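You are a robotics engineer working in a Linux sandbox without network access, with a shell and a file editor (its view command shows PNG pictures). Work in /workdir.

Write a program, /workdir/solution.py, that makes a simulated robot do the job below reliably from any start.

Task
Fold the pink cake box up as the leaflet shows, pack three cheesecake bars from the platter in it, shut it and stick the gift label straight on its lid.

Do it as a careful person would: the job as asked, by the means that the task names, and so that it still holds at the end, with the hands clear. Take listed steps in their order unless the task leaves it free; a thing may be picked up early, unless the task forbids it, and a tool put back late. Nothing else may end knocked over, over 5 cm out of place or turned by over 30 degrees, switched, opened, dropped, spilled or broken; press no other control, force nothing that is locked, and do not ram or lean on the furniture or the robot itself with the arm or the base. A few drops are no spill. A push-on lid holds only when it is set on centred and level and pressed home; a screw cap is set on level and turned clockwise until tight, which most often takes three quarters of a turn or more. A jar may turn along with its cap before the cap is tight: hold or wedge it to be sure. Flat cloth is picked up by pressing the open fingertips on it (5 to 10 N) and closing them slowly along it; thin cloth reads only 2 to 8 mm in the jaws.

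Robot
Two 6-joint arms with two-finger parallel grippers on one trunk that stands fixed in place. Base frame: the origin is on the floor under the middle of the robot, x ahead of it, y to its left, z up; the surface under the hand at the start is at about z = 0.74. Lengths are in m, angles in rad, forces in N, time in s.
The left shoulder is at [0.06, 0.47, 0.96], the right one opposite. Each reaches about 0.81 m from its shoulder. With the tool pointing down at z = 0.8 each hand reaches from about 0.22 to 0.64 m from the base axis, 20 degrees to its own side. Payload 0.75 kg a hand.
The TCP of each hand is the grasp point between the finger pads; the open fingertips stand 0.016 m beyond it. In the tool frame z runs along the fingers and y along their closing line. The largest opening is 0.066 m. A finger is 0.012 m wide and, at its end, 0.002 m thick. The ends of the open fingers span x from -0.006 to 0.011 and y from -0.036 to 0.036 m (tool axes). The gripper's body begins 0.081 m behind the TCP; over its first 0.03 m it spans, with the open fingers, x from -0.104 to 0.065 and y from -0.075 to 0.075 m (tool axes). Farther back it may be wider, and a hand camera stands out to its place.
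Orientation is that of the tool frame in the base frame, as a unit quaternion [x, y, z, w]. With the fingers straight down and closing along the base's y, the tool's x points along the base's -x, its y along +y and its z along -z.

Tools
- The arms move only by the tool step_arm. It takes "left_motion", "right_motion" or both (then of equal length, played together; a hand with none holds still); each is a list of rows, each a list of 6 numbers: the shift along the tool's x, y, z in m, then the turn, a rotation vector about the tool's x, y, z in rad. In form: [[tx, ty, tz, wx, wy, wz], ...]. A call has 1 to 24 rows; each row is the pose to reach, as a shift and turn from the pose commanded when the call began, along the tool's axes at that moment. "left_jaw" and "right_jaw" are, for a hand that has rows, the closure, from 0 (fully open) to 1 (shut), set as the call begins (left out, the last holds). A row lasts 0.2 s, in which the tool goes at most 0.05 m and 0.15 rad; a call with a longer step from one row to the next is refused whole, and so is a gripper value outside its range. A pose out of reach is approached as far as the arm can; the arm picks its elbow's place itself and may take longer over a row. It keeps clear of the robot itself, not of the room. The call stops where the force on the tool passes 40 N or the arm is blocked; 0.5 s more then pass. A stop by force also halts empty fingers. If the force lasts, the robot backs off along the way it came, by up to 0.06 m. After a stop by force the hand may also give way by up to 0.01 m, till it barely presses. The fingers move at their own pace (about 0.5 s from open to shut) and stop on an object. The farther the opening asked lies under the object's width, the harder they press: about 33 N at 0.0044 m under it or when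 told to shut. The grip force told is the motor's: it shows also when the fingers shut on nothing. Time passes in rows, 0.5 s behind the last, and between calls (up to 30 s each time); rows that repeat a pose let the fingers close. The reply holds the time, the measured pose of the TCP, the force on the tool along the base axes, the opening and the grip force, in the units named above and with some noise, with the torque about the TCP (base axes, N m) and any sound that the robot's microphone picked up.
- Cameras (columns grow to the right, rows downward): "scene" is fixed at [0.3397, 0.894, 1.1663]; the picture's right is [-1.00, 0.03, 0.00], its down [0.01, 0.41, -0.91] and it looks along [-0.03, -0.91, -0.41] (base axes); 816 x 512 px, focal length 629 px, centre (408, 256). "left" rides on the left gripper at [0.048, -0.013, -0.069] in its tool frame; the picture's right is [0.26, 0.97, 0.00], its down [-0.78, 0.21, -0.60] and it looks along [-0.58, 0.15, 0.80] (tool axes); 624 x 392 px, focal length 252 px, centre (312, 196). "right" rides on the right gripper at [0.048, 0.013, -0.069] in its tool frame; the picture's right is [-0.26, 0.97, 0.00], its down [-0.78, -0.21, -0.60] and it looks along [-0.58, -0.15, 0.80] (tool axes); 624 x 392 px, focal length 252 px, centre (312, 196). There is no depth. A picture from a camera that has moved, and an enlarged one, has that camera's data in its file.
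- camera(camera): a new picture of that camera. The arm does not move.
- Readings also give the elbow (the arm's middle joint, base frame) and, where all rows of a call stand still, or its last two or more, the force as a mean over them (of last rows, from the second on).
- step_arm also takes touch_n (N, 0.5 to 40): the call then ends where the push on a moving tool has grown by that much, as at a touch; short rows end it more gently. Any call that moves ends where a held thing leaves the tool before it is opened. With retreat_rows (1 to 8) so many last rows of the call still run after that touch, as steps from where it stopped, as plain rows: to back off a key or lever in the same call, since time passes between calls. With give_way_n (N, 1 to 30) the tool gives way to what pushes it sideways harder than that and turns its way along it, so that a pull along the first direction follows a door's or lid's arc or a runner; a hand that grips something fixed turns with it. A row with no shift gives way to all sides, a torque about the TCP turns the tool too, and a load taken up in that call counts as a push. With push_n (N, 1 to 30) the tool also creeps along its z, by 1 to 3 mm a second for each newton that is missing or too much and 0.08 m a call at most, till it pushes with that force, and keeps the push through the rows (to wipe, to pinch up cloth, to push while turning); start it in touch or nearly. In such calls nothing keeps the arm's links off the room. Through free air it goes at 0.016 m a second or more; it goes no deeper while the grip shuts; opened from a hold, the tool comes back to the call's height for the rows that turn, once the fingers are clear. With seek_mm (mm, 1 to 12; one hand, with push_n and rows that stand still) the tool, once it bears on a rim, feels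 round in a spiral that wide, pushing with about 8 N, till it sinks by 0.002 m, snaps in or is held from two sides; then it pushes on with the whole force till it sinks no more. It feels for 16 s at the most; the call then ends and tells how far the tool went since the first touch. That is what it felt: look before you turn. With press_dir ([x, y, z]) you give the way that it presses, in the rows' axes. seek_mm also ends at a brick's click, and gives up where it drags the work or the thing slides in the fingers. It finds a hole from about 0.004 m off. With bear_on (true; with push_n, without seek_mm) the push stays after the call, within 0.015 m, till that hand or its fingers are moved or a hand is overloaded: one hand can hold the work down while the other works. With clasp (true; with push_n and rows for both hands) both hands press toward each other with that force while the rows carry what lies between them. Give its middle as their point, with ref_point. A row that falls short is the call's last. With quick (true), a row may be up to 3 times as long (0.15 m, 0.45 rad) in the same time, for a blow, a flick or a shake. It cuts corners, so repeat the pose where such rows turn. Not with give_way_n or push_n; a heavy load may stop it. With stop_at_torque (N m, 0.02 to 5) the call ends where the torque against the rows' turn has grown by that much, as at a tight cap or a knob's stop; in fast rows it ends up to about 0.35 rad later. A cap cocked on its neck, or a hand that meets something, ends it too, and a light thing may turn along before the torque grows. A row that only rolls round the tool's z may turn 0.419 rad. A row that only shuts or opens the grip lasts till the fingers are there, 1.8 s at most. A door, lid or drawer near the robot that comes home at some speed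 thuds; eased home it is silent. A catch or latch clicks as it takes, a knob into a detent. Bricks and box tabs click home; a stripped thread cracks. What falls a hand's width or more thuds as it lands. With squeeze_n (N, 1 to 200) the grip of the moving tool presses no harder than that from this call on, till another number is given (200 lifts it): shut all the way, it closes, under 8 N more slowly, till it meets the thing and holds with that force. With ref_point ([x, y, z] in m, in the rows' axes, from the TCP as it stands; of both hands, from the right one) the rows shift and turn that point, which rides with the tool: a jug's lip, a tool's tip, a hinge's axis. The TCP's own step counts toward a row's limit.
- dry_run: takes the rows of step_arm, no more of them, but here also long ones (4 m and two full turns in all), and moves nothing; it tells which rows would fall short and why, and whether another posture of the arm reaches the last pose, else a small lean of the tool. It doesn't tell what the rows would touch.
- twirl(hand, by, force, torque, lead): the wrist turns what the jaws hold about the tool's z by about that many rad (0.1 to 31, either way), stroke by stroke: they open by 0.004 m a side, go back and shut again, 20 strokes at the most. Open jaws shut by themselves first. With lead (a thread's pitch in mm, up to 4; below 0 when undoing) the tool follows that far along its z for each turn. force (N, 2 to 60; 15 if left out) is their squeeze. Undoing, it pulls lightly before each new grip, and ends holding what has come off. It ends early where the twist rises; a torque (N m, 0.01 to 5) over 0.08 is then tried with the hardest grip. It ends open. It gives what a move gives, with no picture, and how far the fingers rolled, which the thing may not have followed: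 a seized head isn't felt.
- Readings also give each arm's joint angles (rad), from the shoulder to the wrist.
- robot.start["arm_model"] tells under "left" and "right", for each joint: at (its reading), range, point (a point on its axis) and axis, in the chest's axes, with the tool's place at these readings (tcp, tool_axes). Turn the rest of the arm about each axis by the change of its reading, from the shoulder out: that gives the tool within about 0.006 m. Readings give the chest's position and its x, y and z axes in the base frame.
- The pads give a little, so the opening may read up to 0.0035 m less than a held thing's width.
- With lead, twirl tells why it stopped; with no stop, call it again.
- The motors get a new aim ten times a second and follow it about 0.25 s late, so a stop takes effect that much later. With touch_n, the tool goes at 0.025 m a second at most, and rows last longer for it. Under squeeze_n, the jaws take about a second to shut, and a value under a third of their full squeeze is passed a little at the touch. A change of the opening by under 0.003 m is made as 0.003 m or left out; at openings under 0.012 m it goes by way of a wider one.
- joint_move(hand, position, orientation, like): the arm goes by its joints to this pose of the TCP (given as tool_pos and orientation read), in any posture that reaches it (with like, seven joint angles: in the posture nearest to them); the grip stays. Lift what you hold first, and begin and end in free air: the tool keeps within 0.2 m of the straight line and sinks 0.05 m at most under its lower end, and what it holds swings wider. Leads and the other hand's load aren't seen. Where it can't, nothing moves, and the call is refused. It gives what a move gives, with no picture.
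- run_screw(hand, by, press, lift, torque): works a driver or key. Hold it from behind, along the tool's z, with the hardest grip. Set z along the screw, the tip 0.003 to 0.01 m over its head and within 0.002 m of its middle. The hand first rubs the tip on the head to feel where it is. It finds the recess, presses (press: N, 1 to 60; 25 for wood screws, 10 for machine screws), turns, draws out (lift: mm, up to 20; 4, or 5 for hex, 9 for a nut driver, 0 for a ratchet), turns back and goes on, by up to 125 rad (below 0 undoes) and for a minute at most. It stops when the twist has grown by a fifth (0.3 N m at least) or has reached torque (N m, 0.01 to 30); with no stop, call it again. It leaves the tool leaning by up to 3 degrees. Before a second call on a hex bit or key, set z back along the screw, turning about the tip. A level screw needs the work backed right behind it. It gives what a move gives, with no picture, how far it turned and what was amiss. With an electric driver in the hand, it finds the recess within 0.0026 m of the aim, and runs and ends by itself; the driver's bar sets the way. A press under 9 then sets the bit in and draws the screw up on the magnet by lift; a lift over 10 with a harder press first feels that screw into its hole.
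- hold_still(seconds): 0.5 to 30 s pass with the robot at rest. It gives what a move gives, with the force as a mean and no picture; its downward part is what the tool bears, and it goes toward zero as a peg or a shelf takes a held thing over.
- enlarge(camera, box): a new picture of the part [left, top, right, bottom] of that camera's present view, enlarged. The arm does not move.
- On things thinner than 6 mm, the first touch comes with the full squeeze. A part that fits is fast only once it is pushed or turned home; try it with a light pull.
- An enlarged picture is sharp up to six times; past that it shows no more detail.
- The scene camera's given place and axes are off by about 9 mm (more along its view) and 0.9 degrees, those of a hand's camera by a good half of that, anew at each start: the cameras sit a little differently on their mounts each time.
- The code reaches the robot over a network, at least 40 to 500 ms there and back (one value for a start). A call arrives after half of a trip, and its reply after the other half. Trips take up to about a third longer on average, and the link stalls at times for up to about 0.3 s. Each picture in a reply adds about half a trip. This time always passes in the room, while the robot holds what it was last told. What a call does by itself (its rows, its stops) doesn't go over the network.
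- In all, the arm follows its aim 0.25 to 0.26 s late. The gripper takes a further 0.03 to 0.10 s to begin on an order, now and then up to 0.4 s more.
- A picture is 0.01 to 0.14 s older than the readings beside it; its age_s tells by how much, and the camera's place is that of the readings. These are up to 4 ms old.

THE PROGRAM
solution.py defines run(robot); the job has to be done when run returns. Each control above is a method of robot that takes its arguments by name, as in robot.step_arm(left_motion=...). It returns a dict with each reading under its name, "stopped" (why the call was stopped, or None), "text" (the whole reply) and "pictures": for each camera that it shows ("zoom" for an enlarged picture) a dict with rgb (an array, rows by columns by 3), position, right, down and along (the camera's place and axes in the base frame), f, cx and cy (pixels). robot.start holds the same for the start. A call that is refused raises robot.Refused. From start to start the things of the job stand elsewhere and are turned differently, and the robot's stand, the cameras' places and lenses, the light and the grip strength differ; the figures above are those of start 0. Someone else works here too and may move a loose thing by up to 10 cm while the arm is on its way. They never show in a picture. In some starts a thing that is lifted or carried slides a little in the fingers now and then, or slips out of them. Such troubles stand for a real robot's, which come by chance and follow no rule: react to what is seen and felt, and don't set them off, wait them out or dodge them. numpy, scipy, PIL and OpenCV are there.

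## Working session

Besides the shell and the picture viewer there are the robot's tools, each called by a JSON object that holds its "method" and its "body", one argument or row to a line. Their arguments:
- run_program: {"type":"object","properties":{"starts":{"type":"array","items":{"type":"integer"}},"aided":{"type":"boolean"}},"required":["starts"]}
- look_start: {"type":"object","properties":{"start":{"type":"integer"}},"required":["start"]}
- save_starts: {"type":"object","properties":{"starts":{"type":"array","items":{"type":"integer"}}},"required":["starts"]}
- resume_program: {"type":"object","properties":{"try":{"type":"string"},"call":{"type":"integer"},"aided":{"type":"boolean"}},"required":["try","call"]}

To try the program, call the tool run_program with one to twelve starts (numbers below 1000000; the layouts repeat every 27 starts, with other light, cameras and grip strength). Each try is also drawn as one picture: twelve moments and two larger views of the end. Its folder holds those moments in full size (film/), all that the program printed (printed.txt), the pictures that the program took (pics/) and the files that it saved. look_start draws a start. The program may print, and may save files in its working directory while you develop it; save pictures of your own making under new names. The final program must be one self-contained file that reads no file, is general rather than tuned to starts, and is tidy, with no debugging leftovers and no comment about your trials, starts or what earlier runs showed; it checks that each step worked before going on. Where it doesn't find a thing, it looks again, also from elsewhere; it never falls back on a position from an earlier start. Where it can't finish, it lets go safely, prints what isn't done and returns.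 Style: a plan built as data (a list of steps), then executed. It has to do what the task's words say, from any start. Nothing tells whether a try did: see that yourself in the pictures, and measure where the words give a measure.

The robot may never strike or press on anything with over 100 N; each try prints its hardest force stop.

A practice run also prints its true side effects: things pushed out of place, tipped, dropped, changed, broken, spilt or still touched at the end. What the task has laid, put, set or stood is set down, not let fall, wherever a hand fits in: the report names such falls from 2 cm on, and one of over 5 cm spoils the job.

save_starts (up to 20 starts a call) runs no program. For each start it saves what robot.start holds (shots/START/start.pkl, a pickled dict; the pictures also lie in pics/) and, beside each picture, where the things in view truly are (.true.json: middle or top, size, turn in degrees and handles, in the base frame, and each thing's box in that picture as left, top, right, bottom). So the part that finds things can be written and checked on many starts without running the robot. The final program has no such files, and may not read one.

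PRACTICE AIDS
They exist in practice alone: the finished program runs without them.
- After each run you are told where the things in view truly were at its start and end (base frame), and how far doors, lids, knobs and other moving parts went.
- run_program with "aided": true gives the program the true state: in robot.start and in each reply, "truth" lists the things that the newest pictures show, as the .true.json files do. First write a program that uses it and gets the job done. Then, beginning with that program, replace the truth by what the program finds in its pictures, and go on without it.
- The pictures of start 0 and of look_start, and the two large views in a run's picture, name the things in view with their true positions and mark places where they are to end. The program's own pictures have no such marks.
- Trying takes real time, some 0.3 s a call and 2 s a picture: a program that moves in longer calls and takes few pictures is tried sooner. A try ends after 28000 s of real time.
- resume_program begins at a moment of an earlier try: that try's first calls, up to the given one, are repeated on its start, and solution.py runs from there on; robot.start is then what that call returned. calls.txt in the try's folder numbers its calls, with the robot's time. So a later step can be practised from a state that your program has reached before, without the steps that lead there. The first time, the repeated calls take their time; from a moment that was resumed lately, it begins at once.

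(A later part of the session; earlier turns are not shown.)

```bash
cd /workdir; cat src/h_job.py
```

```text
class Job(Bench):
    """The skills. Each begins and ends with the hands free; s is -1 for the left side and 1 for the right."""

    def __init__(self, api):
        super().__init__(api)
        self.beyond = dict.fromkeys(SIDE, 0.0)  # how far above a side wall's upper crease its top is pinched, mm
        self.latched = dict.fromkeys(SIDE, 0)  # how often a side wall was pressed home; with a click it counts twice
        self.labelled = False

    def rock(self, arm, hinge, out, length, mount, start, top):
        """Raise a panel from one angle to another: stand one finger on its crease, draw the other against its
        edge, and tip the hand. A panel that is already raised may also ride up that finger."""
        bot, press = self.bot, 22
        upright = self.on(1, (*hinge, CARD), (0, 0), mount)
        out = self.way(*out)
        axis = np.cross(out, UP)

        def tipped(pivot, angle, width=None):
            R = turn(axis * np.radians(angle)) @ upright[:3, :3]
            return straddle(pose(pivot - R @ TIP, R), out, (width or arm.width / MM) + 2)

        foot = apply(upright, TIP) + (length * cosd(min(start, 30)) - 63) * MM * out
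        bot.swing(arm, raised(tipped(foot, -2, 66), 60), jaw=66)
        self.glance(arm)
        bot.settle(arm, raised(tipped(foot, -2, 66), 8))
        bot.go(arm, tipped(foot, -2, 66))
        bot.go(arm, arm.goal, arm.goal, push=-press * UP)
        bot.go(arm, *[arm.goal] * 6, jaw=0 if start < 8 else 38, squeeze_n=12)
        if arm.width < 0.045 and start < 8:
            raise Trouble('the finger slid over the edge of the card')
        pivot, angle = np.r_[apply(straddle(arm.pose, -out, arm.width / MM + 2), TIP)[:2], foot[2]], 0
        for _ in range(4):
            ridden = 0 if start < 8 else np.degrees(np.arccos(min(arm.width / MM / length, cosd(start))))
            more = np.clip(min(top - ridden, 50) - angle, 0, 14)
            if more > 2:
                path = arm.within_reach([tipped(pivot, angle + t * more) for t in np.linspace(0, 1, 4)])
                bot.go(arm, *path, push=-0.7 * press * UP)
                angle += more * (len(path) - 1) / 3
        bot.wait(3)
        bot.go(arm, tipped(pivot, 0.75 * angle), tipped(pivot, 0.5 * angle))
        bot.go(arm, raised(arm.goal, 3), arm.goal, arm.goal, push=0, jaw=66, squeeze_n=200)
        bot.go(arm, pose(0.06 * (UP + 0.2 * out)) @ arm.goal)

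    def rock_front(self):
        self.rock(self.bot.left, (-58, -56.5), (0, -1), 63, (1, 0), self.box.angles['front'], 80)

    def rock_side(self, s):
        self.rock(self.hands(s)[0], (s * 163.2, -10), (s, 0), 61, (0, -1), self.box.angles[f'{SIDE[s]} inner'], 45)

    def flap(self, s, panel, angles, x, y, slant, off=0):
        """A hand that reaches in from the side to pinch a panel at a point, with the box folded to these angles."""
        R = axes((-s * cosd(slant), -sind(slant), 0), (s * sind(slant), -cosd(slant), 0))
        return self.box.folded(angles).frames()[panel] @ pose(np.array([s * x, y, CARD / 2 + off]) * MM - R @ TIP, R)

    def back_ear(self, s, angle, wall, off=0):
        ear = f'{SIDE[s]} back ear'
        return self.flap(s, ear, {ear: angle, 'back': wall}, 107, 92.5, 36, off)

    def seesaw(self):
        """Press the raised front wall down so that the rest of the blank rises, and pinch the left back ear."""
        bot, (left, right), front = self.bot, self.bot.arms, self.box.angles['front']
        tilted = lambda tilt: about(apply(self.box.frame, [0, -56.5 * MM, 0]), self.way(1, 0), tilt)
        finger = lambda y, z: self.on(1, (30, y, z), (20, 27), (-1, 0))
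        y, z, ear = -56.5 - 45 * cosd(front), 45 * sind(front), self.back_ear(-1, 20, 0)
        bot.swing(left, raised(drawn_back(tilted(25) @ ear, 90), 110), True)
        bot.go(left, raised(drawn_back(tilted(25) @ ear, 80), 40), jaw=66)
        bot.swing(right, finger(y - 3, z + 48), jaw=0)
        self.glance(right)
        bot.go(right, finger(y, z + 10))
        bot.go(right, finger(y / 3 - 68, 0.75 * z), finger(-102, 5), step=0.008, push=-6 * UP)
        views = [self.view('left'), self.view('scene')]
        tilt = max(range(50), key=lambda tilt: sum(
            view.overlap(apply(tilted(tilt), self.box.folded({'front': tilt}).edges()[0])) for view in views))
        if tilt < 9:
            raise Trouble('the blank did not rise')
        grip = tilted(max(tilt, 20)) @ ear
        bot.settle(left, drawn_back(grip, 60))
        bot.go(left, grip, step=0.015)
        self.pinch(left)
        bot.go(right, self.on(1, (30, -100, 50), (20, 5), (-1, 0)), self.on(1, (200, -70, 150), (20, 5), (-1, 0)), push=0)

    def fold_back_wall(self):
        """Swing the back wall far over by its ear and press it farther, since it springs back by a third."""
        bot, (left, right) = self.bot, self.bot.arms
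        ear = lambda wall: self.back_ear(-1, np.clip((90 - wall) / 2, -22, 28), wall)
        finger = lambda *tip: self.on(1, tip, (12, 10), (1, 0))
        behind = lambda wall: finger(45, 56.5 + 50 * cosd(wall), 3 + 50 * sind(wall))
        if self.box.angles['back'] < 30:
            self.seesaw()
            bot.go(left, ear(45), step=0.01)
            start = 60
        else:
            start = self.box.angles['back']
            self.take_back_ear(-1)
        bot.go(left, *map(ear, np.linspace(start, 140, 9)), push=-6 * UP, step=0.01)
        bot.swing(right, finger(200, 40, 120), jaw=0)
        bot.go(right, finger(60, 40, 90))
        bot.settle(right, raised(behind(136), 15))
        bot.go(right, behind(136), behind(140))
        bot.go(left, left.goal, left.goal, jaw=36, push=0)
        bot.go(right, behind(147), behind(154), step=0.005, push=-12 * UP)
        bot.wait(6)
        bot.go(right, behind(147), behind(138), step=0.005, push=-3 * UP)
        bot.go(left, *[left.goal] * 5, jaw=0, push=-4 * UP)
        bot.go(right, raised(behind(138), 20), finger(60, 40, 90), finger(220, 0, 140), push=0)
        bot.go(left, ear(130), ear(120), ear(108), self.back_ear(-1, -3, 92), push=-3 * UP)
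        bot.go(left, left.goal, left.goal, jaw=30, push=0)
        bot.go(left, raised(drawn_back(left.goal, 70), 20))

    def take_back_ear(self, s):
        """Come at an ear from the front, where there is room, so that the far finger draws it on; gives its angle."""
        bot, arm, angle = self.bot, self.hands(s)[0], self.box.angles[f'{SIDE[s]} back ear']
        grip = self.back_ear(s, max(angle, 40), self.box.angles['back'])
        astride = self.back_ear(s, max(angle, 40), self.box.angles['back'], min(0, 18 - 51 * sind(40 - angle)))
        bot.swing(arm, raised(drawn_back(astride, 90), 70), True)
        bot.settle(arm, drawn_back(astride, 60), jaw=66 if angle < 30 else 40)
        bot.go(arm, drawn_back(astride, 4), grip, step=0.012)
        bot.go(arm, grip, jaw=24)
        self.pinch(arm)
        return max(angle, 40)

    def turn_ear(self, arm, ear, start, top):
        """Turn a pinched ear so far over that it springs back to square, and open the jaws there."""
        self.bot.go(arm, *arm.within_reach([ear(angle) for angle in (*np.linspace(start, 135, 10), *range(138, top + 1, 3))]))
        self.bot.wait(8)
        self.bot.go(arm, ear(130), ear(120), ear(107), ear(94))
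        self.bot.go(arm, arm.goal, arm.goal, jaw=24)

    def fold_back_ear(self, s):
        bot, (arm, other) = self.bot, self.hands(s)
        ear = lambda angle: self.back_ear(s, angle, 90)
        self.hold(other, self.handle(-s), 22)
        self.turn_ear(arm, ear, self.take_back_ear(s), 144)
        bot.go(arm, raised(drawn_back(ear(88), 30), 20), raised(drawn_back(ear(85), 70), 50))
        self.park(s)
        self.let_go(other, 120)

    def fold_front_wall(self):
        """Push the front wall far over with a fingertip."""
        bot, (left, right) = self.bot, self.bot.arms
        finger = lambda y, z, lean: self.on(1, (35, y, z), (-15, lean), (0, -1))
        arc = lambda angle, radius, lean: finger(-56.5 - radius * cosd(angle), 1 + radius * sind(angle), lean)
        self.hold(right, self.on(1, (145, 0, 3), (18, 0), (1, 0)), 25)
        bot.swing(left, finger(-125, 100, 5), jaw=0)
        bot.go(left, finger(-124, 16, 5))
        bot.go(left, arc(25, 58, 5), arc(40, 52, 0), arc(55, 50, -5), arc(70, 50, -10),
               *[arc(angle, 52, -12) for angle in range(85, 161, 15)], step=0.008, push=-4 * UP)
        bot.wait(12)
        bot.go(left, *[arc(angle, 52, -12) for angle in (130, 110, 90, 70)], arc(65, 60, -10), arc(75, 110, -10), step=0.015, push=0)
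        self.park(-1)
        self.let_go(right, 120)

    def fold_front_ear(self, s):
        """Pinch an ear from above and turn it. At the end the box swivels the other way, which spares the wrist."""
        bot, (arm, other) = self.bot, self.hands(s)
        start = max(self.box.angles[f'{SIDE[s]} front ear'], 0)

        def ear(angle):
            swivel = about(apply(self.handle(-s), TIP), UP, -s * max(0, angle - 120) / 4)
            return swivel @ self.on(s, (90 + 34 * cosd(angle), -57.5 + 34 * sind(angle), 42), (0, 0), (-cosd(angle), -sind(angle)))

        self.hold(other, self.handle(-s), 22)
        bot.swing(arm, raised(ear(start), 58), jaw=36)
        bot.settle(arm, raised(ear(start), 33))
        bot.go(arm, ear(start))
        self.pinch(arm)
        self.turn_ear(arm, ear, start, 150)
        bot.go(arm, raised(ear(90), 68))
        self.park(s)
        self.let_go(other, 120)

    def across(self, s, x, y, z, lean, width=0):
        """A hand whose jaws open across a side wall, with its outer fingertip at a point."""
        return straddle(self.on(s, (x, y, z), lean), self.way(-s, 0), width)

    def hold_floor(self, s):
        self.hold(self.hands(s)[0], self.on(s, (50, -22, 3), (4, 0), (1, 0)), 24, high=110)

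    def crease_side(self, s):
        """Swing a side wall up by its raised end, then pinch it at its top and bend that over."""
        bot, (arm, other) = self.bot, self.hands(s)
        finger = lambda x, z, width: self.across(s, x, -8, z, (0, 0), width)

        def wall(angle, lean, radius=63.1, beyond=None):
            beyond = self.beyond[s] if beyond is None else beyond
            return self.across(s, 93.2 + radius * cosd(angle) + beyond * sind(lean), -8,
                               CARD / 2 + radius * sind(angle) + beyond * cosd(lean), (lean, 0))

        self.hold_floor(-s)
        if self.box.angles[f'{SIDE[s]} outer'] < 25:
            bot.swing(arm, finger(230, 90, 40), jaw=40)
            bot.settle(arm, finger(230, 8, 40))
            bot.go(arm, *[finger(x, z, 40) for x, z in ((219, 9), (211, 22), (199, 34), (183, 42), (170, 42))], step=0.008)
            bot.go(arm, *[finger(166, 42, 0)] * 5, jaw=0, squeeze_n=200)
            bot.go(arm, *[wall(angle, 0, 70, 40) for angle in range(10, 91, 10)], step=0.012)
            bot.wait(3)
            bot.go(arm, wall(70, 10, 70, 40), wall(55, 15, 70, 40))
            bot.go(arm, arm.goal, arm.goal, jaw=56)
        else:  # pinched too low the top stayed straight, too high the next crease bent instead
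            self.beyond[s] += 3 if self.box.angles[f'{SIDE[s]} top'] < 9 else -3
            bot.swing(arm, wall(48, 15, 70, 90), jaw=56)
        bot.settle(arm, wall(48, 15))
        bot.insist(arm, wall(56, 15), wall(68, 15), jaw=20, along=self.way(s * cosd(68), 0) + UP * sind(68), most=4, within=0.7)
        self.pinch(arm)
        bot.go(arm, wall(60, 0), wall(55, -10), wall(45, -20), wall(35, -28), wall(27, -28), step=0.008, push=0)
        bot.wait(4)
        bot.go(arm, wall(36, -22), wall(44, -15))
        bot.go(arm, arm.goal, arm.goal, jaw=30)
        bot.go(arm, wall(44, -15, beyond=80))
        self.park(s)
        self.let_go(other, 110)

    def latch_side(self, s):
        """Roll a side wall over the ears between the jaws, squeeze it, and press its tabs into the floor."""
        bot, (arm, other), inward = self.bot, self.hands(s), self.way(-s, 0)
        finger = lambda x, z, lean, width: self.across(s, x, -22, z, (lean, max(0, 8 - lean / 2)), width)
        self.hold_floor(-s)
        bot.heard = ''
        bot.swing(arm, finger(240, 110, 30, 64), True, jaw=64)
        bot.settle(arm, finger(205, 56, 33, 64))
        bot.go(arm, finger(150, 46, 33, 64), finger(125, 42, 33, 64), step=0.008, push=2 * inward)
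        bot.go(arm, finger(110, 44, 33, 64), step=0.008)
        bot.go(arm, finger(110, 46, 35, 50))
        bot.go(arm, arm.goal, jaw=50)
        for z, lean in ((48, 35), (46, 26), (43, 18), (39, 10)):
            bot.insist(arm, finger(97, z, lean, 50), along=inward, step=0.005)
        for width, z in ((41, 39), (35, 28), (31, 18), (22, 19)):
            bot.go(arm, finger(96, z, 2, width), step=0.005)
            bot.insist(arm, arm.goal, arm.goal, jaw=width, along=inward)
        self.folds.update({f'{SIDE[s]} outer': 51, f'{SIDE[s]} top': 45, f'{SIDE[s]} inner': 58})  # should it spring back
        bot.go(arm, finger(95, 22, 2, 14), jaw=14, step=0.003)  # shut jaws would carry the tabs past their slots
        bot.go(arm, finger(95, 19, 2, 10.7), jaw=10.7, step=0.001)
        bot.go(arm, finger(96, 13, 2, 10.7), push=0, step=0.001)
        bot.go(arm, finger(97, 8, 2, 10.7), push=-2 * inward, step=0.001)
        bot.go(arm, finger(95, 4, 2, 10.7), push=2 * inward, step=0.001)
        self.check_jaws(arm, 6, 13)
        bot.go(arm, finger(95, 6, 2, 10.7), jaw=30, push=0)
        bot.go(arm, raised(arm.goal, 80))
        self.park(s)
        top = self.on(s, (87.5, -8, 67), (3, -8), (1, 0))
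        self.hover(arm, top)
        for force in (0, 12, 24):
            bot.go(arm, top, top, push=-force * UP)
        self.let_go(arm, 40)
        self.park(s)
        self.let_go(other, 110)
        self.latched[s] += 1 + ('click' in bot.heard)

    def bars_packed(self):
        """How many bars lie in the box, from the width of the red that the hands' cameras see there."""
        spots = apply(self.box.frame, plane(slice(-84, 85, 2), slice(-54, 55, 2), 28) * MM)
        red = np.max([sample(view.red, view.project(spots)) for view in self.views[1:]], axis=0)
        return round(2 * (red.mean(1) > 0.25).sum() / BAR[1])

    def pack(self, x):
        """Take the nearest bar by its sides and set it down in the box."""
        bot, left = self.bot, self.bot.left
        grip = lambda bar, z: bar @ pose([0, -8 * MM, TABLE + z * MM - bar[2, 3]], axes((0, sind(10), -cosd(10)), (0, 1, 0))) @ pose(-TIP)
        inside = lambda x, y, z: grip(self.box.frame @ pose(np.array([x, y, 0]) * MM), 10 + z)
        check_hold = lambda: self.check_jaws(left, BAR[1] - 6, BAR[1] + 6)

        def awkwardness(bar):
            q, miss = left.chain.posture(grip(bar, 15))
            return 1000 * miss + 9 * (abs(q[5]) > 2.7) + q[5]

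        if x == 0:
            self.make_way()
        bar = min(self.seek_bars(self.box, 3 - self.bars_packed()), key=lambda bar: norm(bar[:2, 3] - self.box.place[:2]))
        bot.swing(left, grip(min((bar @ flat(0, 0, 0, yaw) for yaw in (90, -90)), key=awkwardness), 100), jaw=66)
        bot.settle(left, raised(left.goal, -10))
        bar = self.find_again(left, BAR_PATTERN, bar, 'bar')
        bar = min((bar @ flat(0, 0, 0, yaw) for yaw in (90, -90)), key=lambda bar: norm(grip(bar, 90) - left.goal))
        bot.settle(left, grip(bar, 50))
        bot.go(left, grip(bar, 15), step=0.015)
        bot.go(left, *[left.goal] * 4, jaw=0, squeeze_n=4.5)
        try:
            check_hold()
            bot.go(left, grip(bar, 30), step=0.008)
            check_hold()
            beside = self.box.frame @ pose([-0.27, -0.01, 0])
            roll = np.degrees(left.chain.posture(inside(-270, -10, 45))[0][5] - left.q[5])
            sweep = roll + wrap(yaw_of(beside) - yaw_of(bar) - roll)
            bot.go(left, grip(bar, 55), step=0.015)
            bot.go(left, *[grip(flat(*blend(bar, beside, t)[:3, 3], yaw_of(bar) + t * sweep), 55) for t in np.linspace(0, 1, 7)[1:]])
            check_hold()
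            bot.go(left, inside(-170, -10, 80), step=0.02)
            if self.has_moved(left):
                self.look(sides=(1,))
            bot.settle(left, inside(x, 2, 80), step=0.02)
            bot.settle(left, inside(x, 3, 35), step=0.015)
            bot.go(left, inside(x, 3, 1), step=0.008)
        except (Trouble, bot.api.Refused):
            if left.width > 0.02:
                bot.go(left, raised(left.goal, 12 - (left.tip[2] - TABLE) / MM), step=0.008, touch_n=8)
            raise
        bot.go(left, left.goal, left.goal, jaw=46, squeeze_n=200)
        bot.go(left, inside(x, 3, 30), inside(x, -5, 90), inside(-120, -30, 110), step=0.015)

    def find_again(self, arm, pattern, frame, name):
        """A thing's frame as the hand that is about to take it sees it."""
        for found in find(self.view(arm.name), pattern._replace(least=0.55), frame, 25, range(-10, 11, 5)):
            return found
        raise Trouble(f'the {name} has been moved')

    def make_way(self):
        """Open the jaws between two bars to slide them apart."""
        bot, left = self.bot, self.bot.left
        between = self.on(1, (0, -8, 12), (0, -10))
        self.hover(left, raised(between, 18), 100)
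        bot.go(left, between, step=0.008)
        for width in (15, 26, 36):
            bot.go(left, left.goal, left.goal, jaw=width)
        bot.go(left, raised(between, 85), self.on(1, (-120, -35, 120), (0, -10)))

    def fold_tuck(self):
        bot, (left, right) = self.bot, self.bot.arms
        tuck = lambda angle: self.flap(1, 'tuck', {'tuck': angle}, 60, 264, 20)
        start = self.box.angles['tuck']
        self.hold(left, self.handle(-1), 22)
        bot.swing(right, drawn_back(tuck(start), 90), True, jaw=40)
        bot.settle(right, drawn_back(tuck(start), 50))
        bot.go(right, tuck(start), step=0.015)
        self.pinch(right)
        bot.go(right, *map(tuck, np.linspace(start, 120, 9)))
        bot.go(right, tuck(100), tuck(80), tuck(72))
        bot.go(right, right.goal, jaw=30)
        bot.go(right, drawn_back(tuck(72), 90))
        self.park(1)
        self.let_go(left, 40)

    def fold_wing(self, s):
        """A wing has to be turned some way before it can be squeezed against the lid."""
        (self.turn_wing if self.box.angles[f'{SIDE[s]} wing'] < 42 else self.squeeze_wing)(s)

    def turn_wing(self, s):
        bot, (arm, other), name = self.bot, self.hands(s), f'{SIDE[s]} wing'
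        wing = lambda angle: self.flap(s, name, {name: angle}, 115, 182, 20)
        start = self.box.angles[name]
        self.hold(other, self.handle(-s), 24)
        bot.swing(arm, drawn_back(wing(0), 90), True, jaw=40)
        bot.settle(arm, drawn_back(wing(start), 45))
        bot.go(arm, wing(start), step=0.015)
        self.pinch(arm)
        bot.go(arm, *map(wing, np.linspace(start, 108, 7)))
        bot.wait(5)
        bot.go(arm, wing(85), wing(63))
        bot.go(arm, arm.goal, jaw=30)
        bot.go(arm, drawn_back(wing(63), 50), drawn_back(wing(35), 70))
        self.park(s)
        self.let_go(other, 40)

    def squeeze_wing(self, s):
        """With the front wall clamped, push the wing on with one finger and squeeze it toward the other, behind the lid."""
        bot, (arm, other), inward = self.bot, self.hands(s), self.way(-s, 0)
        clamp = lambda x, y, z: self.on(-s, (x, y, z), (10, 0), (1, 0))
        astride = lambda x, width, behind: self.flap(s, 'lid', {}, x, 180, 22, width / 2 - behind)
        bot.swing(other, clamp(70, -85, 100), jaw=30)
        self.glance(other)
        bot.settle(other, clamp(35, -56.5, 78))
        bot.go(other, clamp(35, -56.5, 42), step=0.015)
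        self.pinch(other)
        bot.go(other, other.goal, push=-24 * UP)
        bot.swing(arm, astride(190, 37, 12), True, jaw=37)
        bot.settle(arm, astride(150, 37, 12))
        bot.go(arm, astride(110, 37, 12), astride(82, 37, 12), step=0.01, push=3 * inward)
        bot.insist(arm, astride(66, 37, 12), along=inward, step=0.01, within=2)
        bot.insist(arm, astride(52, 37, 10), along=inward, step=0.01, within=2)
        bot.go(arm, *[astride(50, 22, 3)] * 16, jaw=7, squeeze_n=15, push=0)
        bot.go(arm, astride(50, 30, 4), jaw=30, squeeze_n=200)
        bot.go(arm, astride(56, 40, 5), jaw=42)
        bot.go(arm, astride(70, 44, 5), astride(100, 44, 5), astride(150, 44, 5), step=0.008)
        self.park(s)
        bot.go(other, other.goal, push=0)
        bot.go(other, other.goal, jaw=30)
        bot.go(other, clamp(35, -56.5, 76), clamp(70, -85, 100))

    def shut(self):
        """Bend the tuck with one finger, lower the lid with both between the jaws, and press it home."""
        bot, (left, right), backward = self.bot, self.bot.arms, self.way(0, 1)
        finger = lambda y, z, lean: self.on(1, (35, y, z), (15, lean), (-1, 0))
        start, bent = self.box.angles['lid'], self.box.angles['tuck']
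        steep = np.clip(start, 0, 35)

        def on_tuck(lid, tuck, width):
            frame = Box(0, 0, 0, {'back': 90, 'lid': lid, 'tuck': tuck}).frames()['tuck']
            return straddle(finger(*(apply(frame, [0, 264 * MM, 0]) - TABLE * UP)[1:] / MM, -max(steep, lid - 35)), backward, width)

        self.hold(left, self.handle(-1), 18)
        bot.swing(right, raised(on_tuck(start, bent, 52), 40), jaw=52)
        bot.settle(right, raised(on_tuck(start, bent, 52), 18))
        start = min(start, 45)
        bot.go(right, on_tuck(start, max(bent, 90), 52), on_tuck(start, 117, 52), step=0.008, push=-5 * UP)
        for lid, tuck, width in ((8, 122, 42), (16, 128, 35), (24, 135, 30)):
            bot.go(right, on_tuck(max(lid, start), tuck, width), jaw=width, step=0.006, push=-2 * backward - 4 * UP)
        for lid in (35, 45, 55, 65, 73):
            bot.go(right, on_tuck(max(lid, start), 135, 30), step=0.006, push=-backward - 2 * UP)
        _, y, z = apply(inv(self.box.frame) @ straddle(right.pose, backward, 30), TIP) / MM
        for drop, lean, width in ((2, -26, 39), (4, -15, 52), (5, 0, 60)):
            bot.go(right, straddle(finger(y, z - drop, lean), -backward, width), jaw=width, push=-4 * UP)
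        bot.go(right, finger(-42, 66, 0), step=0.005)
        bot.go(right, right.goal, right.goal, push=-12 * UP)
        self.let_go(right, 50)
        self.park(1)
        self.let_go(left)

    def peel_label(self):
        """Turn up the end of the label that stands out from its feeder with one finger, pinch it and peel it off."""
        bot, right = self.bot, self.bot.right
        label = self.seek_label()
        for down in np.linspace(np.interp(label[0, 3], (0.3, 0.4), (78, 50)), 78, 8):  # steeper near the robot's stand
            postures = [right.chain.posture(on_label(label, y, z, down))[0] for y, z in ((-80, 60), (-30, 0), (0, 110))]
            if all(q[4] > 0.33 and abs(q[5]) < 2.3 for q in postures):
                break
        width = min(21 / cosd(down), 66)
        depth = 0.65 * width * cosd(down)
        under = lambda y, z=-depth: straddle(on_label(label, y, z, down), label[:3, 1], width)
        bot.swing(right, raised(drawn_back(under(-45), 50), 50), jaw=width)
        bot.settle(right, drawn_back(under(-45), 70))
        label = self.find_again(right, LABEL_PATTERN, label, 'label')
        bot.settle(right, drawn_back(under(-53), 25))
        bot.settle(right, under(-53), step=0.01)
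        bot.insist(right, under(-40), along=label[:3, 1], most=1.5, within=2, step=0.005)
        bot.go(right, under(-37, 1), step=0.004, push=0)
        bot.settle(right, on_label(label, -15 - 15 * cosd(down), 15 * sind(down), down), jaw=26)
        bot.go(right, *[right.goal] * 4, jaw=0, squeeze_n=200)
        bot.go(right, *[on_label(label, y, z, down) for y, z in ((-16, 40), (-5, 70), (0, 110))], step=0.005)

    def label_over_lid(self, pattern, frame):
        """How the label lies off a frame, as the left hand sees it from above."""
        self.bot.swing(self.bot.left, self.on(1, (-30, 20, 190), (-30, 0), (-1, 0)), jaw=66)
        for _, label in peaks(self.view('left'), pattern._replace(least=0.5), frame, 26, range(-20, 21), 1):
            return inv(frame) @ label
        raise Trouble('the label is not over the lid')

    def stick_label(self):
        """Lay the label on the lid, far end first, hold it down while the right hand lets go, and dab it on."""
        bot, (left, right) = self.bot, self.bot.arms
        self.peel_label()
        if self.has_moved(left):
            self.look(sides=(-1,))
        self.checked = True
        goal = self.box.frame @ pose(np.array([20, 0, 66]) * MM)
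        hanging = goal @ pose([0, -0.017, 0.06], turn([-np.radians(32), 0, 0])) @ pose([0, 0.031, 0])
        bot.swing(right, on_label(goal, -20, 120, 25))
        bot.settle(right, on_label(goal, -17, 60, 25))
        aim = goal @ inv(self.label_over_lid(LABEL_PATTERN, hanging))
        bot.settle(right, on_label(aim, -17, 55, 25))
        bot.go(right, on_label(aim, -17, 38, 25), on_label(aim, -22, 22, 28), on_label(aim, -25, 9, 35), step=0.004)
        self.hold(left, self.on(1, (15, 25, 68), (-30, 0), (-1, 0)), 10)
        bot.go(right, right.goal, right.goal, jaw=12)
        bot.go(right, on_label(aim, -40, 6, 35), on_label(goal, -62, 6, 35), step=0.004, push=self.way(0, -3))
        bot.go(right, on_label(goal, -62, 60, 40), push=0)
        self.park(1)
        self.let_go(left, 12)
        for y in (37, 7, -7, -22, -37):
            spot = self.on(1, (20, y, 66), (-10, 0), (-1, 0))
            bot.go(left, raised(spot, 12), spot, step=0.008)
            bot.go(left, spot, push=-6 * UP)
            bot.go(left, raised(spot, 12), push=0)
        bot.go(left, raised(left.goal, 70))
        self.labelled = abs(yaw_of(self.label_over_lid(STUCK_PATTERN, goal))) < 10
```

```bash
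cd /workdir; cat /tmp/la.py; python3 /tmp/la.py '09[0-5]*'; cat src/c_model.py
```

```text
import re,sys,glob,os
for d in sorted(sum([glob.glob('runs/'+p) for p in sys.argv[1:]],[])):
    f=d+'/log.txt'
    if not os.path.exists(f): continue
    L=open(f).read().split('\n')
    att=[];cur=[];prev=''
    for l in L:
        if l.startswith('LOOK'):
            if any('latch_side' in x for x in cur): att.append((cur,l,prev))
            cur=[];prev=l
        elif l.startswith('  '): cur.append(l)
        elif l.startswith('PRINT'): cur.append(l)
    for cur,look,prev in att:
        rows=[]
        for l in cur:
            m=re.match(r'\s+(\d+) step (\S+) ([LR])\[\s*(\S+)\s+(\S+)\s+(\S+?)\s*\] F\[\s*(\S+)\s+(\S+)\s+(\S+?)\s*\] w(\S+)(.*)',l)
            if m: rows.append((int(m[1]),m[2],m[3],*map(float,m.groups()[3:10]),m[11]))
        hold=[r for r in rows if 'hold' in r[1].split('<')[0]]
        if not hold: continue
        side='L' if hold[0][2]=='R' else 'R'
        R=[r for r in rows if r[2]==side and r[1].startswith('latch')]
        sq=[i for i,r in enumerate(R) if 6<r[9]<11]
        clicks=[(r[0]-R[sq[0]][0] if sq else r[0], r[10].count('click')) for r in rows if 'click' in r[10]]
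        tr=look.split('||')[1]; pv=prev.split('||')[1]
        g=lambda s,k:(re.search(r'\b'+k+r'=(\S+)',s) or [0,'0'])[1]
        s=''
        if sq:
            r=R[sq[0]]; p=[x for x in R[sq[0]:] if x[8]>10 and x[9]>6][:1]
            s=f'sq {r[3:6]} F{r[6:9]} w{r[9]} press {p[0][3:9] if p else None}'
        else: s='JAM '+str([r[9] for r in R[-8:]])
        err=re.search(r'err (\[.*?\])',prev)
        print(d[5:],side,R[0][0] if R else '',s,'clk',clicks,'F',g(pv,'F'),'B',g(pv,'B'),'->',g(tr,side+'O'),err and err[1])
090_start35 L 470 sq (-89.7, -20.1, 35.1) F(8.0, 6.0, -10.0) w8.5 press (-89.6, -20.9, 35.0, -9.0, -6.0, 23.0) clk [(39, 2)] F 86 B 84 -> 90 [ 0.5 -0.4  0.3]
090_start35 R 641 sq (90.5, -23.9, 33.4) F(-7.0, 3.0, -7.0) w8.5 press (90.2, -23.7, 32.4, 7.0, -6.0, 23.0) clk [(35, 2)] F 88 B 88 -> 90 [ 1.3 -0.  -0.2]
091_start27 L 619 sq (-90.7, -29.2, 32.8) F(11.0, 2.0, -9.0) w8.3 press (-90.9, -29.6, 31.9, 0.0, -4.0, 12.0) clk [] F 89 B 80 -> 52 [-1.   3.1  0.6]
091_start27 L 697 sq (-91.0, -29.0, 31.7) F(11.0, 3.0, -8.0) w8.2 press (-91.0, -29.0, 30.6, -6.0, -5.0, 23.0) clk [] F 89 B 83 -> 52 [-0.9  4.1  0.9]
091_start27 L 776 sq (-92.4, -27.0, 31.6) F(8.0, 0.0, -8.0) w8.2 press (-92.5, -27.0, 30.3, -2.0, -2.0, 11.0) clk [] F 89 B 83 -> 52 [-1.6  3.4  0.3]
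091_start27 L 883 sq (-90.3, -25.3, 32.6) F(10.0, 2.0, -10.0) w8.2 press (-90.4, -25.7, 31.5, -7.0, -6.0, 21.0) clk [] F 88 B 80 -> 51 [-0.3  3.7  0.8]
091_start28 L 502 sq (-88.9, -28.1, 33.3) F(10.0, 3.0, -6.0) w8.5 press (-89.3, -28.2, 32.6, -8.0, -7.0, 25.0) clk [] F 87 B 83 -> 51 [ 8.5 -8.2 -1.3]
091_start28 L 581 sq (-89.4, -28.8, 34.3) F(9.0, 5.0, -9.0) w8.5 press (-90.5, -29.1, 34.3, -1.0, -3.0, 15.0) clk [] F 87 B 83 -> 52 [ 9.8 -7.4 -2.3]
091_start28 L 654 sq (-88.8, -28.0, 33.0) F(13.0, 3.0, -9.0) w8.5 press (-89.1, -27.8, 32.6, 2.0, -3.0, 11.0) clk [] F 86 B 83 -> 52 [ 9.2 -7.8 -1.9]
091_start28 L 737 sq (-89.7, -30.8, 30.5) F(10.0, 3.0, -10.0) w8.5 press (-90.1, -30.7, 30.0, 0.0, -4.0, 12.0) clk [] F 85 B 83 -> 52 [ 8.8 -7.3 -1.7]
091_start30 L 573 sq (-89.9, -26.1, 34.2) F(10.0, 3.0, -3.0) w8.4 press (-90.5, -26.4, 34.1, 0.0, -3.0, 11.0) clk [] F 89 B 80 -> 51 [ 4.8 -0.9 -0.2]
091_start30 L 652 sq (-88.5, -28.4, 32.6) F(11.0, 3.0, -6.0) w8.4 press (-88.1, -28.3, 32.0, -7.0, -5.0, 22.0) clk [] F 88 B 83 -> 52 [5.1 0.4 0.3]
091_start30 L 739 sq (-89.3, -27.2, 37.4) F(11.0, 1.0, -5.0) w8.4 press (-89.4, -27.3, 36.9, 0.0, -3.0, 11.0) clk [] F 88 B 83 -> 52 [ 5.5 -0.4 -0. ]
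091_start30 L 852 sq (-87.5, -26.7, 34.8) F(8.0, 2.0, -11.0) w8.2 press (-87.9, -27.0, 33.2, -6.0, -7.0, 21.0) clk [] F 88 B 81 -> 52 [ 5.8  0.  -0.1]
091_start31 L 578 sq (-89.3, -25.3, 33.2) F(10.0, 3.0, -8.0) w8.3 press (-89.2, -25.5, 32.7, -6.0, -7.0, 24.0) clk [(21, 2)] F 87 B 85 -> 90 [-1.  -0.7  0.5]
091_start31 R 693 sq (89.2, -28.7, 36.5) F(-11.0, 2.0, -9.0) w8.6 press (89.4, -28.2, 36.0, 6.0, -5.0, 22.0) clk [(23, 2)] F 88 B 88 -> 90 [-1.4 -1.3 -0.4]
091_start56 L 545 sq (-88.9, -26.2, 33.2) F(10.0, 2.0, -9.0) w8.4 press (-88.7, -26.2, 32.8, -6.0, -7.0, 25.0) clk [] F 90 B 85 -> 48 [ 4.4 -0.1 -0.4]
091_start56 L 621 sq (-88.2, -28.3, 32.2) F(10.0, 2.0, -8.0) w8.2 press (-88.0, -28.0, 31.3, -6.0, -7.0, 22.0) clk [] F 89 B 86 -> 51 [ 4.3  0.9 -0.6]
091_start56 L 692 sq (-88.8, -32.0, 31.9) F(13.0, 4.0, -6.0) w8.2 press (-89.4, -32.1, 30.6, -5.0, -6.0, 22.0) clk [] F 89 B 86 -> 51 [ 3.6  1.3 -0.5]
091_start56 L 772 sq (-88.4, -30.0, 32.7) F(12.0, 3.0, -8.0) w8.2 press (-88.5, -29.9, 31.5, -3.0, -6.0, 23.0) clk [] F 89 B 86 -> 52 [ 4.5  0.8 -0.2]
091_start59 L 527 sq (-88.9, -27.4, 32.6) F(11.0, 5.0, -11.0) w8.3 press (-89.3, -28.0, 32.0, -5.0, -6.0, 24.0) clk [(23, 2)] F 88 B 81 -> 90 [ 2.8 -0.7 -0.6]
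091_start59 R 648 sq (90.0, -27.6, 38.1) F(-9.0, 3.0, -8.0) w8.5 press (89.9, -27.6, 37.8, 2.0, -2.0, 16.0) clk [(3, 2)] F 88 B 88 -> 90 [ 3.3 -1.  -0.3]
091_start60 L 460 sq (-89.4, -26.6, 35.3) F(10.0, 2.0, -9.0) w8.5 press (-89.3, -26.8, 34.2, -5.0, -7.0, 23.0) clk [(3, 2)] F 87 B 84 -> 90 [ 3.   0.6 -0.5]
091_start60 R 573 sq (89.7, -27.5, 32.5) F(-10.0, 3.0, -6.0) w8.5 press (90.0, -27.4, 31.6, 6.0, -5.0, 23.0) clk [(3, 2)] F 88 B 88 -> 90 [ 3.5 -0.1 -0.8]
091_start61 L 472 sq (-88.3, -29.1, 36.5) F(10.0, 3.0, -8.0) w8.6 press (-88.8, -28.8, 35.0, -1.0, -2.0, 12.0) clk [(24, 2)] F 89 B 82 -> 90 [ 0.7 -3.4 -1. ]
091_start61 R 590 sq (88.4, -25.9, 35.6) F(-12.0, 2.0, -8.0) w8.3 press (88.0, -25.4, 34.1, 4.0, -5.0, 22.0) clk [] F 88 B 88 -> 48 [ 0.4 -3.8 -0.7]
091_start61 R 666 sq (88.3, -29.8, 32.4) F(-9.0, 3.0, -8.0) w8.3 press (88.3, -29.7, 30.3, 6.0, -6.0, 22.0) clk [] F 88 B 88 -> 51 [ 0.  -5.6 -0.2]
091_start61 R 741 sq (90.8, -27.7, 34.0) F(-12.0, 3.0, -5.0) w8.3 press (90.6, -27.5, 32.5, 5.0, -6.0, 23.0) clk [] F 89 B 89 -> 51 [-0.2 -4.5 -0.7]
091_start61 R 817 sq (88.5, -30.0, 33.4) F(-12.0, 3.0, -9.0) w8.3 press (89.1, -30.3, 31.5, 4.0, -4.0, 21.0) clk [] F 89 B 89 -> 50 [-0.1 -4.3 -0.3]
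091_start62 L 501 sq (-88.8, -24.0, 33.0) F(10.0, 4.0, -4.0) w8.4 press (-88.6, -23.7, 32.4, -6.0, -6.0, 20.0) clk [(24, 2)] F 86 B 83 -> 90 [ 0.9 -1.1 -0.6]
091_start62 R 620 sq (90.0, -23.6, 35.8) F(-6.0, 2.0, -7.0) w8.6 press (89.9, -23.4, 35.6, 5.0, -3.0, 12.0) clk [(3, 2)] F 88 B 88 -> 90 [ 0.8 -0.7 -0.7]
091_start63 L 561 sq (-88.9, -26.7, 36.7) F(10.0, 2.0, -9.0) w8.5 press (-88.9, -26.5, 36.6, 1.0, -3.0, 15.0) clk [(3, 2)] F 89 B 84 -> 90 [-1.6 -2.4 -0.3]
091_start63 R 678 sq (88.9, -23.8, 38.7) F(-7.0, 1.0, -7.0) w8.3 press (88.9, -23.7, 38.3, 4.0, -4.0, 12.0) clk [(3, 2)] F 89 B 88 -> 90 [-1.4 -1.7 -0.4]
091_start64 L 604 sq (-88.8, -25.9, 32.1) F(10.0, 3.0, -7.0) w8.4 press (-89.2, -26.4, 32.3, -3.0, -2.0, 13.0) clk [] F 84 B 82 -> 90 [ 3.6 -1.8 -0.1]
091_start64 L 682 sq (-89.7, -23.9, 33.2) F(9.0, 2.0, -2.0) w8.4 press (-89.7, -24.1, 32.4, -1.0, -3.0, 11.0) clk [(23, 2)] F 83 B 83 -> 90 [ 3.1 -1.8 -0.6]
091_start64 R 795 sq (92.1, -27.5, 38.0) F(-5.0, 2.0, -11.0) w8.4 press (92.5, -27.2, 36.0, 6.0, -5.0, 18.0) clk [(2, 2)] F 88 B 88 -> 90 [ 5.7 -1.2 -1.4]
091_start65 L 547 sq (-88.1, -31.7, 33.0) F(11.0, 1.0, -5.0) w8.4 press (-88.8, -31.6, 31.8, 1.0, -4.0, 12.0) clk [(24, 2)] F 88 B 83 -> 90 [-0.4 -4.9 -0.7]
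091_start65 R 663 sq (87.6, -26.0, 32.7) F(-9.0, 2.0, -7.0) w8.6 press (87.4, -25.0, 30.5, 5.0, -6.0, 21.0) clk [(23, 2)] F 88 B 88 -> 90 [-0.1 -4.  -1.2]
092_start35 L 469 sq (-90.2, -23.4, 10.5) F(5.0, 2.0, -6.0) w9.2 press (-90.1, -23.2, 3.1, -2.0, -2.0, 11.0) clk [] F 86 B 84 -> 90 [ 0.6 -0.4  0.3]
092_start35 L 598 sq (-89.8, -25.0, 13.4) F(10.0, 2.0, -1.0) w9.4 press None clk [] F 88 B 88 -> 90 [ 1.  -0.2 -0.7]
093_start35 L 469 sq (-90.0, -22.0, 17.5) F(5.0, 2.0, 0.0) w9.2 press (-90.0, -19.2, 2.8, -10.0, -6.0, 25.0) clk [(25, 2)] F 86 B 84 -> 90 [ 0.6 -0.4  0.3]
093_start35 R 589 sq (90.0, -21.6, 22.3) F(-4.0, 0.0, -1.0) w8.7 press (89.6, -20.7, 18.6, 4.0, -3.0, 15.0) clk [(2, 2)] F 88 B 88 -> 90 [ 1.2 -0.   0.2]
094_start27 L 536 sq (-90.4, -26.3, 18.7) F(5.0, 2.0, 0.0) w9.1 press (-90.0, -24.0, 8.6, -14.0, -8.0, 30.0) clk [] F 89 B 82 -> 51 [-0.7  3.9  0.9]
094_start27 L 611 sq (-90.3, -26.9, 17.1) F(7.0, 2.0, -1.0) w8.6 press (-90.3, -27.2, 16.7, -4.0, -5.0, 16.0) clk [(22, 2)] F 89 B 83 -> 90 [-1.2  4.3  0.9]
094_start27 R 747 sq (90.0, -24.7, 17.7) F(-7.0, 1.0, 0.0) w9.0 press (89.7, -23.5, 7.5, 14.0, -7.0, 31.0) clk [(19, 2)] F 89 B 88 -> 90 [-1.9  3.4  0.3]
094_start30 L 543 sq (-89.8, -27.4, 22.1) F(7.0, 1.0, 0.0) w9.0 press (-89.5, -25.2, 5.6, -9.0, -5.0, 26.0) clk [(21, 2)] F 89 B 83 -> 90 [ 4.6 -1.1  0.6]
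094_start30 R 670 sq (89.4, -25.8, 18.9) F(-6.0, 1.0, -5.0) w9.5 press (89.3, -23.3, 2.9, 6.0, -7.0, 27.0) clk [(2, 2)] F 89 B 88 -> 90 [ 4.6 -0.7 -0. ]
094_start56 L 534 sq (-88.2, -24.8, 18.5) F(9.0, 2.0, -1.0) w8.8 press (-88.1, -24.1, 16.6, 0.0, -2.0, 13.0) clk [] F 91 B 82 -> 49 [ 3.2 -0.1 -0.4]
094_start56 L 611 sq (-87.0, -27.6, 17.9) F(7.0, 2.0, -1.0) w8.6 press (-86.9, -27.7, 17.8, -2.0, -4.0, 16.0) clk [] F 91 B 84 -> 52 [ 5.4  0.4 -0.5]
094_start56 L 694 sq (-87.9, -25.6, 17.6) F(9.0, 2.0, -6.0) w9.9 press (-87.5, -25.5, 15.7, 0.0, -3.0, 13.0) clk [] F 90 B 84 -> 50 [ 4.3  0.1 -0. ]
094_start56 L 770 sq (-86.9, -27.2, 18.5) F(7.0, 1.0, -2.0) w8.8 press (-86.8, -27.1, 18.1, -3.0, -4.0, 17.0) clk [] F 90 B 84 -> 51 [ 5.1  1.2 -0.8]
094_start61 L 535 sq (-89.2, -23.6, 21.8) F(7.0, 2.0, 0.0) w8.9 press (-89.2, -20.5, 6.3, -9.0, -7.0, 26.0) clk [(22, 2)] F 90 B 83 -> 90 [ 0.  -4.1 -0.2]
094_start61 R 655 sq (88.5, -27.5, 21.7) F(-6.0, 1.0, -6.0) w8.9 press (88.2, -25.2, 4.1, 7.0, -6.0, 25.0) clk [(1, 2)] F 90 B 88 -> 90 [ 0.5 -4.3 -0.9]
094_start64 L 568 sq (-88.0, -23.2, 18.1) F(10.0, 3.0, 1.0) w8.4 press (-87.8, -23.9, 18.5, -1.0, -5.0, 13.0) clk [(22, 2)] F 87 B 81 -> 90 [ 4.4 -1.9 -0.6]
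094_start64 R 683 sq (91.8, -25.5, 18.7) F(-2.0, 1.0, -3.0) w8.4 press (91.7, -24.9, 17.1, 6.0, -4.0, 17.0) clk [(2, 2)] F 88 B 88 -> 90 [ 5.1 -2.1 -1.5]
094_start87 L 480 sq (-88.3, -24.6, 17.5) F(6.0, 2.0, -5.0) w8.8 press (-88.1, -24.3, 16.3, -3.0, -3.0, 15.0) clk [(22, 2)] F 89 B 83 -> 90 [ 3.6  0.6 -0.4]
094_start87 R 601 sq (88.3, -27.5, 20.5) F(-7.0, 1.0, -5.0) w10.1 press (87.7, -26.9, 16.2, 0.0, -3.0, 13.0) clk [(21, 2)] F 88 B 88 -> 90 [3.1 0.4 0.1]
094_start89 L 494 sq (-89.6, -24.8, 18.2) F(6.0, 2.0, 0.0) w8.7 press (-89.6, -24.3, 15.8, -3.0, -2.0, 14.0) clk [(22, 2)] F 90 B 82 -> 90 [ 0.8 -1.  -0. ]
094_start89 R 615 sq (90.9, -25.1, 22.9) F(-7.0, 3.0, -1.0) w8.7 press (90.7, -24.7, 20.1, 1.0, -3.0, 14.0) clk [(2, 2)] F 90 B 88 -> 90 [ 0.8 -2.   0.1]
094_start90 L 508 sq (-89.7, -23.5, 19.8) F(5.0, 2.0, 0.0) w8.8 press (-89.7, -23.2, 19.4, -5.0, -5.0, 19.0) clk [(2, 2)] F 90 B 85 -> 90 [-1.3 -3.5 -1.1]
094_start90 R 625 sq (89.3, -25.4, 18.7) F(-8.0, 1.0, -1.0) w8.4 press (89.4, -25.7, 18.3, 3.0, -5.0, 16.0) clk [(2, 2)] F 90 B 88 -> 90 [-1.1 -3.3 -0.8]
094_start92 L 567 sq (-88.5, -23.5, 19.4) F(6.0, 1.0, -6.0) w8.8 press (-88.3, -23.3, 19.5, -7.0, -4.0, 20.0) clk [(2, 2)] F 88 B 83 -> 90 [-0.8 -4.8 -1.4]
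094_start92 R 686 sq (88.5, -23.9, 19.1) F(-5.0, 2.0, -3.0) w9.0 press (88.3, -20.9, 6.1, 11.0, -6.0, 27.0) clk [(3, 2)] F 88 B 88 -> 90 [-0.6 -5.8 -1.8]
094_start93 L 546 sq (-90.9, -24.8, 18.7) F(5.0, 1.0, 0.0) w8.6 press (-90.9, -23.8, 16.4, -5.0, -3.0, 13.0) clk [] F 89 B 81 -> 51 [-3.4 -5.3 -0.3]
094_start93 L 629 sq (-88.7, -21.1, 18.6) F(9.0, 2.0, 0.0) w8.8 press (-88.2, -19.3, 8.0, -10.0, -5.0, 26.0) clk [] F 89 B 83 -> 50 [-2.7 -4.3 -0.4]
094_start93 L 699 sq (-88.8, -25.2, 18.5) F(7.0, 1.0, 0.0) w9.0 press (-88.1, -23.2, 5.7, -12.0, -7.0, 27.0) clk [] F 88 B 83 -> 50 [-2.3 -4.  -0.5]
094_start93 L 771 sq (-89.0, -24.8, 20.1) F(8.0, 0.0, -1.0) w8.6 press (-88.8, -24.8, 19.6, -5.0, -4.0, 15.0) clk [] F 88 B 83 -> 50 [-2.3 -3.4 -0.5]
094_start94 L 618 sq (-90.9, -22.9, 18.9) F(5.0, 2.0, -5.0) w8.6 press (-90.6, -22.8, 18.6, -4.0, -4.0, 14.0) clk [(22, 2)] F 89 B 82 -> 90 [0.9 3.8 0.3]
094_start94 R 758 sq (88.2, -25.3, 22.3) F(-6.0, 2.0, 0.0) w8.3 press (88.1, -25.3, 22.2, 4.0, -4.0, 20.0) clk [(2, 2)] F 89 B 88 -> 90 [ 1.   3.  -0.3]


TABLE = 0.74  # height of the table top
CARD = 2.8    # thickness of the card; the box is measured in mm, x to its right and y toward its lid


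def both_sides(points):
    return points + [(-x, y) for x, y in points[::-1]]


def blank():
    """Each panel's parent, a point on its crease, the way that it lies from there, and its outline."""
    panels = {
        'base': (None, (0, 0), (0, 1), both_sides([(93.2, -56.5), (93.2, 56.5)])),
        'front': ('base', (0, -56.5), (0, -1), both_sides([(4, -109), (9, -113), (11, -119.5), (90, -119.5), (90, -56.5)])),
        'back': ('base', (0, 56.5), (0, 1), both_sides([(90, 56.5), (90, 119.5)])),
        'lid': ('back', (0, 119.5), (0, 1), both_sides([(81.8, 119.5), (81.8, 229.1)])),
        'tuck': ('lid', (0, 229.1), (0, 1), both_sides([(77.5, 229.1), (77.5, 266), (75.5, 275), (69, 283), (59, 285.5)])),
    }
    ear = [(90, 59.5), (138, 59.5), (141.5, 63), (141.5, 103), (116, 116), (90, 118)]
    wing = [(81.8, 123), (92, 124), (104, 130.5), (113, 138), (121, 147), (135.5, 169), (135.5, 204), (81.8, 223.5)]
    for side, s in (('left', -1), ('right', 1)):
        for name, parent, crease, outline in (
                ('front ear', 'front', 90, [(x, -y) for x, y in ear]),
                ('back ear', 'back', 90, ear),
                ('wing', 'lid', 81.8, wing),
                ('outer', 'base', 93.2, [(93.2, -57.5), (156.3, -57.5), (156.3, 57.5), (93.2, 57.5)]),
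                ('top', f'{side} outer', 156.3, [(156.3, -54), (163.2, -54), (163.2, 54), (156.3, 54)]),
                ('inner', f'{side} top', 163.2, [(163.2, -54), (224, -51), (224, 51), (163.2, 54)])):
            panels[f'{side} {name}'] = (parent, (s * crease, 0), (s, 0), [(s * x, y) for x, y in outline])
    return panels


def outline_points(outline, spacing):
    """Points round an outline with their directions; the corners get none."""
    points, ways = [], []
    for a, b in zip(np.array(outline, float), np.roll(outline, -1, axis=0)):
        count = max(1, round(norm(b - a) / spacing))
        points += [a + (b - a) * i / count for i in range(count)]
        ways += [(b - a) / max(norm(b - a), 1e-9) * (i > 0) for i in range(count)]
    return np.c_[points, np.full(len(points), CARD / 2)] * MM, np.c_[ways, np.zeros(len(ways))]


PANELS = blank()
CREASES = list(PANELS)[1:]
OUTLINES = {name: outline_points(panel[3], 6) for name, panel in PANELS.items()}
OWNER = np.repeat(np.arange(len(PANELS)), [len(points) for points, _ in OUTLINES.values()])


def carries(crease, name):
    return name is not None and (name == crease or carries(crease, PANELS[name][0]))


def chart():
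    """The number of the panel at each millimetre of the blank, or -1; the middle of the base is at (300, 300)."""
    numbers = np.full((600, 600), -1, np.int32)
    for number, panel in enumerate(PANELS.values()):
        cv2.fillPoly(numbers, [np.round(panel[3]).astype(np.int32) + 300], number)
    return numbers


def cut_edges():
    """Which of the outlines' points lie on a cut edge and not on a crease."""
    points, ways = (np.vstack(part) for part in zip(*OUTLINES.values()))
    x, y, _ = np.round([points / MM + 300 + s * np.cross(ways, UP) for s in (-2, 2)]).astype(int).T
    parents = np.array([-1] + [list(PANELS).index(PANELS[name][0]) for name in CREASES] + [-2])
    a, b = np.sort(CHART[y, x]).T
    return (a < 0) | (a != b) & (parents[b] != a)


CHART = chart()
CUT = cut_edges()
CARRIES = np.array([[carries(crease, name) for crease in CREASES] for name in PANELS])


class Box:
    """Where the box stands and how far each crease is folded, in degrees."""

    def __init__(self, x, y, yaw, angles={}):
        self.place = np.array([x, y, yaw], float)
        self.angles = {name: angles.get(name, 0.0) for name in CREASES}
        self.frame = pose([x, y, TABLE], turn(UP * np.radians(yaw)))

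    def changed(self, step):
        """The box with a step added to its place and angles."""
        turns = np.r_[step[3:], np.zeros(len(CREASES))]
        return Box(*self.place + step[:3], {name: self.angles[name] + t for name, t in zip(CREASES, turns)})

    def folded(self, angles):
        return Box(*self.place, {**self.angles, **angles})

    def frames(self):
        """What takes each panel from the flat blank to its place."""
        frames = {None: self.frame}
        for name, (parent, point, way, _) in PANELS.items():
            frames[name] = frames[parent] @ about(np.array([*point, CARD / 2]) * MM, (way[1], -way[0], 0),
                                                  self.angles.get(name, 0))
        return frames

    def edges(self):
        """Points on the edges of all panels, with the directions of the edges and the panels' normals."""
        frames = self.frames()
        parts = [(apply(frames[name], points), ways @ frames[name][:3, :3].T, np.tile(frames[name][:3, 2], (len(ways), 1)))
                 for name, (points, ways) in OUTLINES.items()]
        return [np.vstack(part) for part in zip(*parts)]

    def hidden(self, points, eye):
        """Which of the points lie behind a panel, as seen from an eye."""
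        frames, behind = self.frames(), np.zeros(len(points), bool)
        for number, name in enumerate(PANELS):
            a, b = (apply(inv(frames[name]), p) / MM - (0, 0, CARD / 2) for p in (eye, points))
            through = (a[2] * b[:, 2] < 0) & (np.abs(b[:, 2]) > CARD)
            x, y, _ = np.clip(a + (b[through] - a) * a[2] / (a[2] - b[through, 2:]) + 300, 0, 599).astype(int).T
            behind[through] |= CHART[y, x] == number
        return behind

    def twists(self):
        """How the box moves with a metre in x and y, a degree of yaw and a degree of each crease."""
        frames = self.frames()
        lines = [twist(self.frame[:3, 3], UP)]
        for name in CREASES:
            _, point, way, _ = PANELS[name]
            T = frames[name]
            lines.append(twist(apply(T, np.array([*point, CARD / 2]) * MM), T[:3, :3] @ (way[1], -way[0], 0)))
        return np.vstack([np.eye(6)[3:5], lines])


def twist(point, axis):
    """A turn of one degree about a line, as rotation vector and velocity at the origin."""
    return np.radians(np.r_[axis, np.cross(point, axis)])
```

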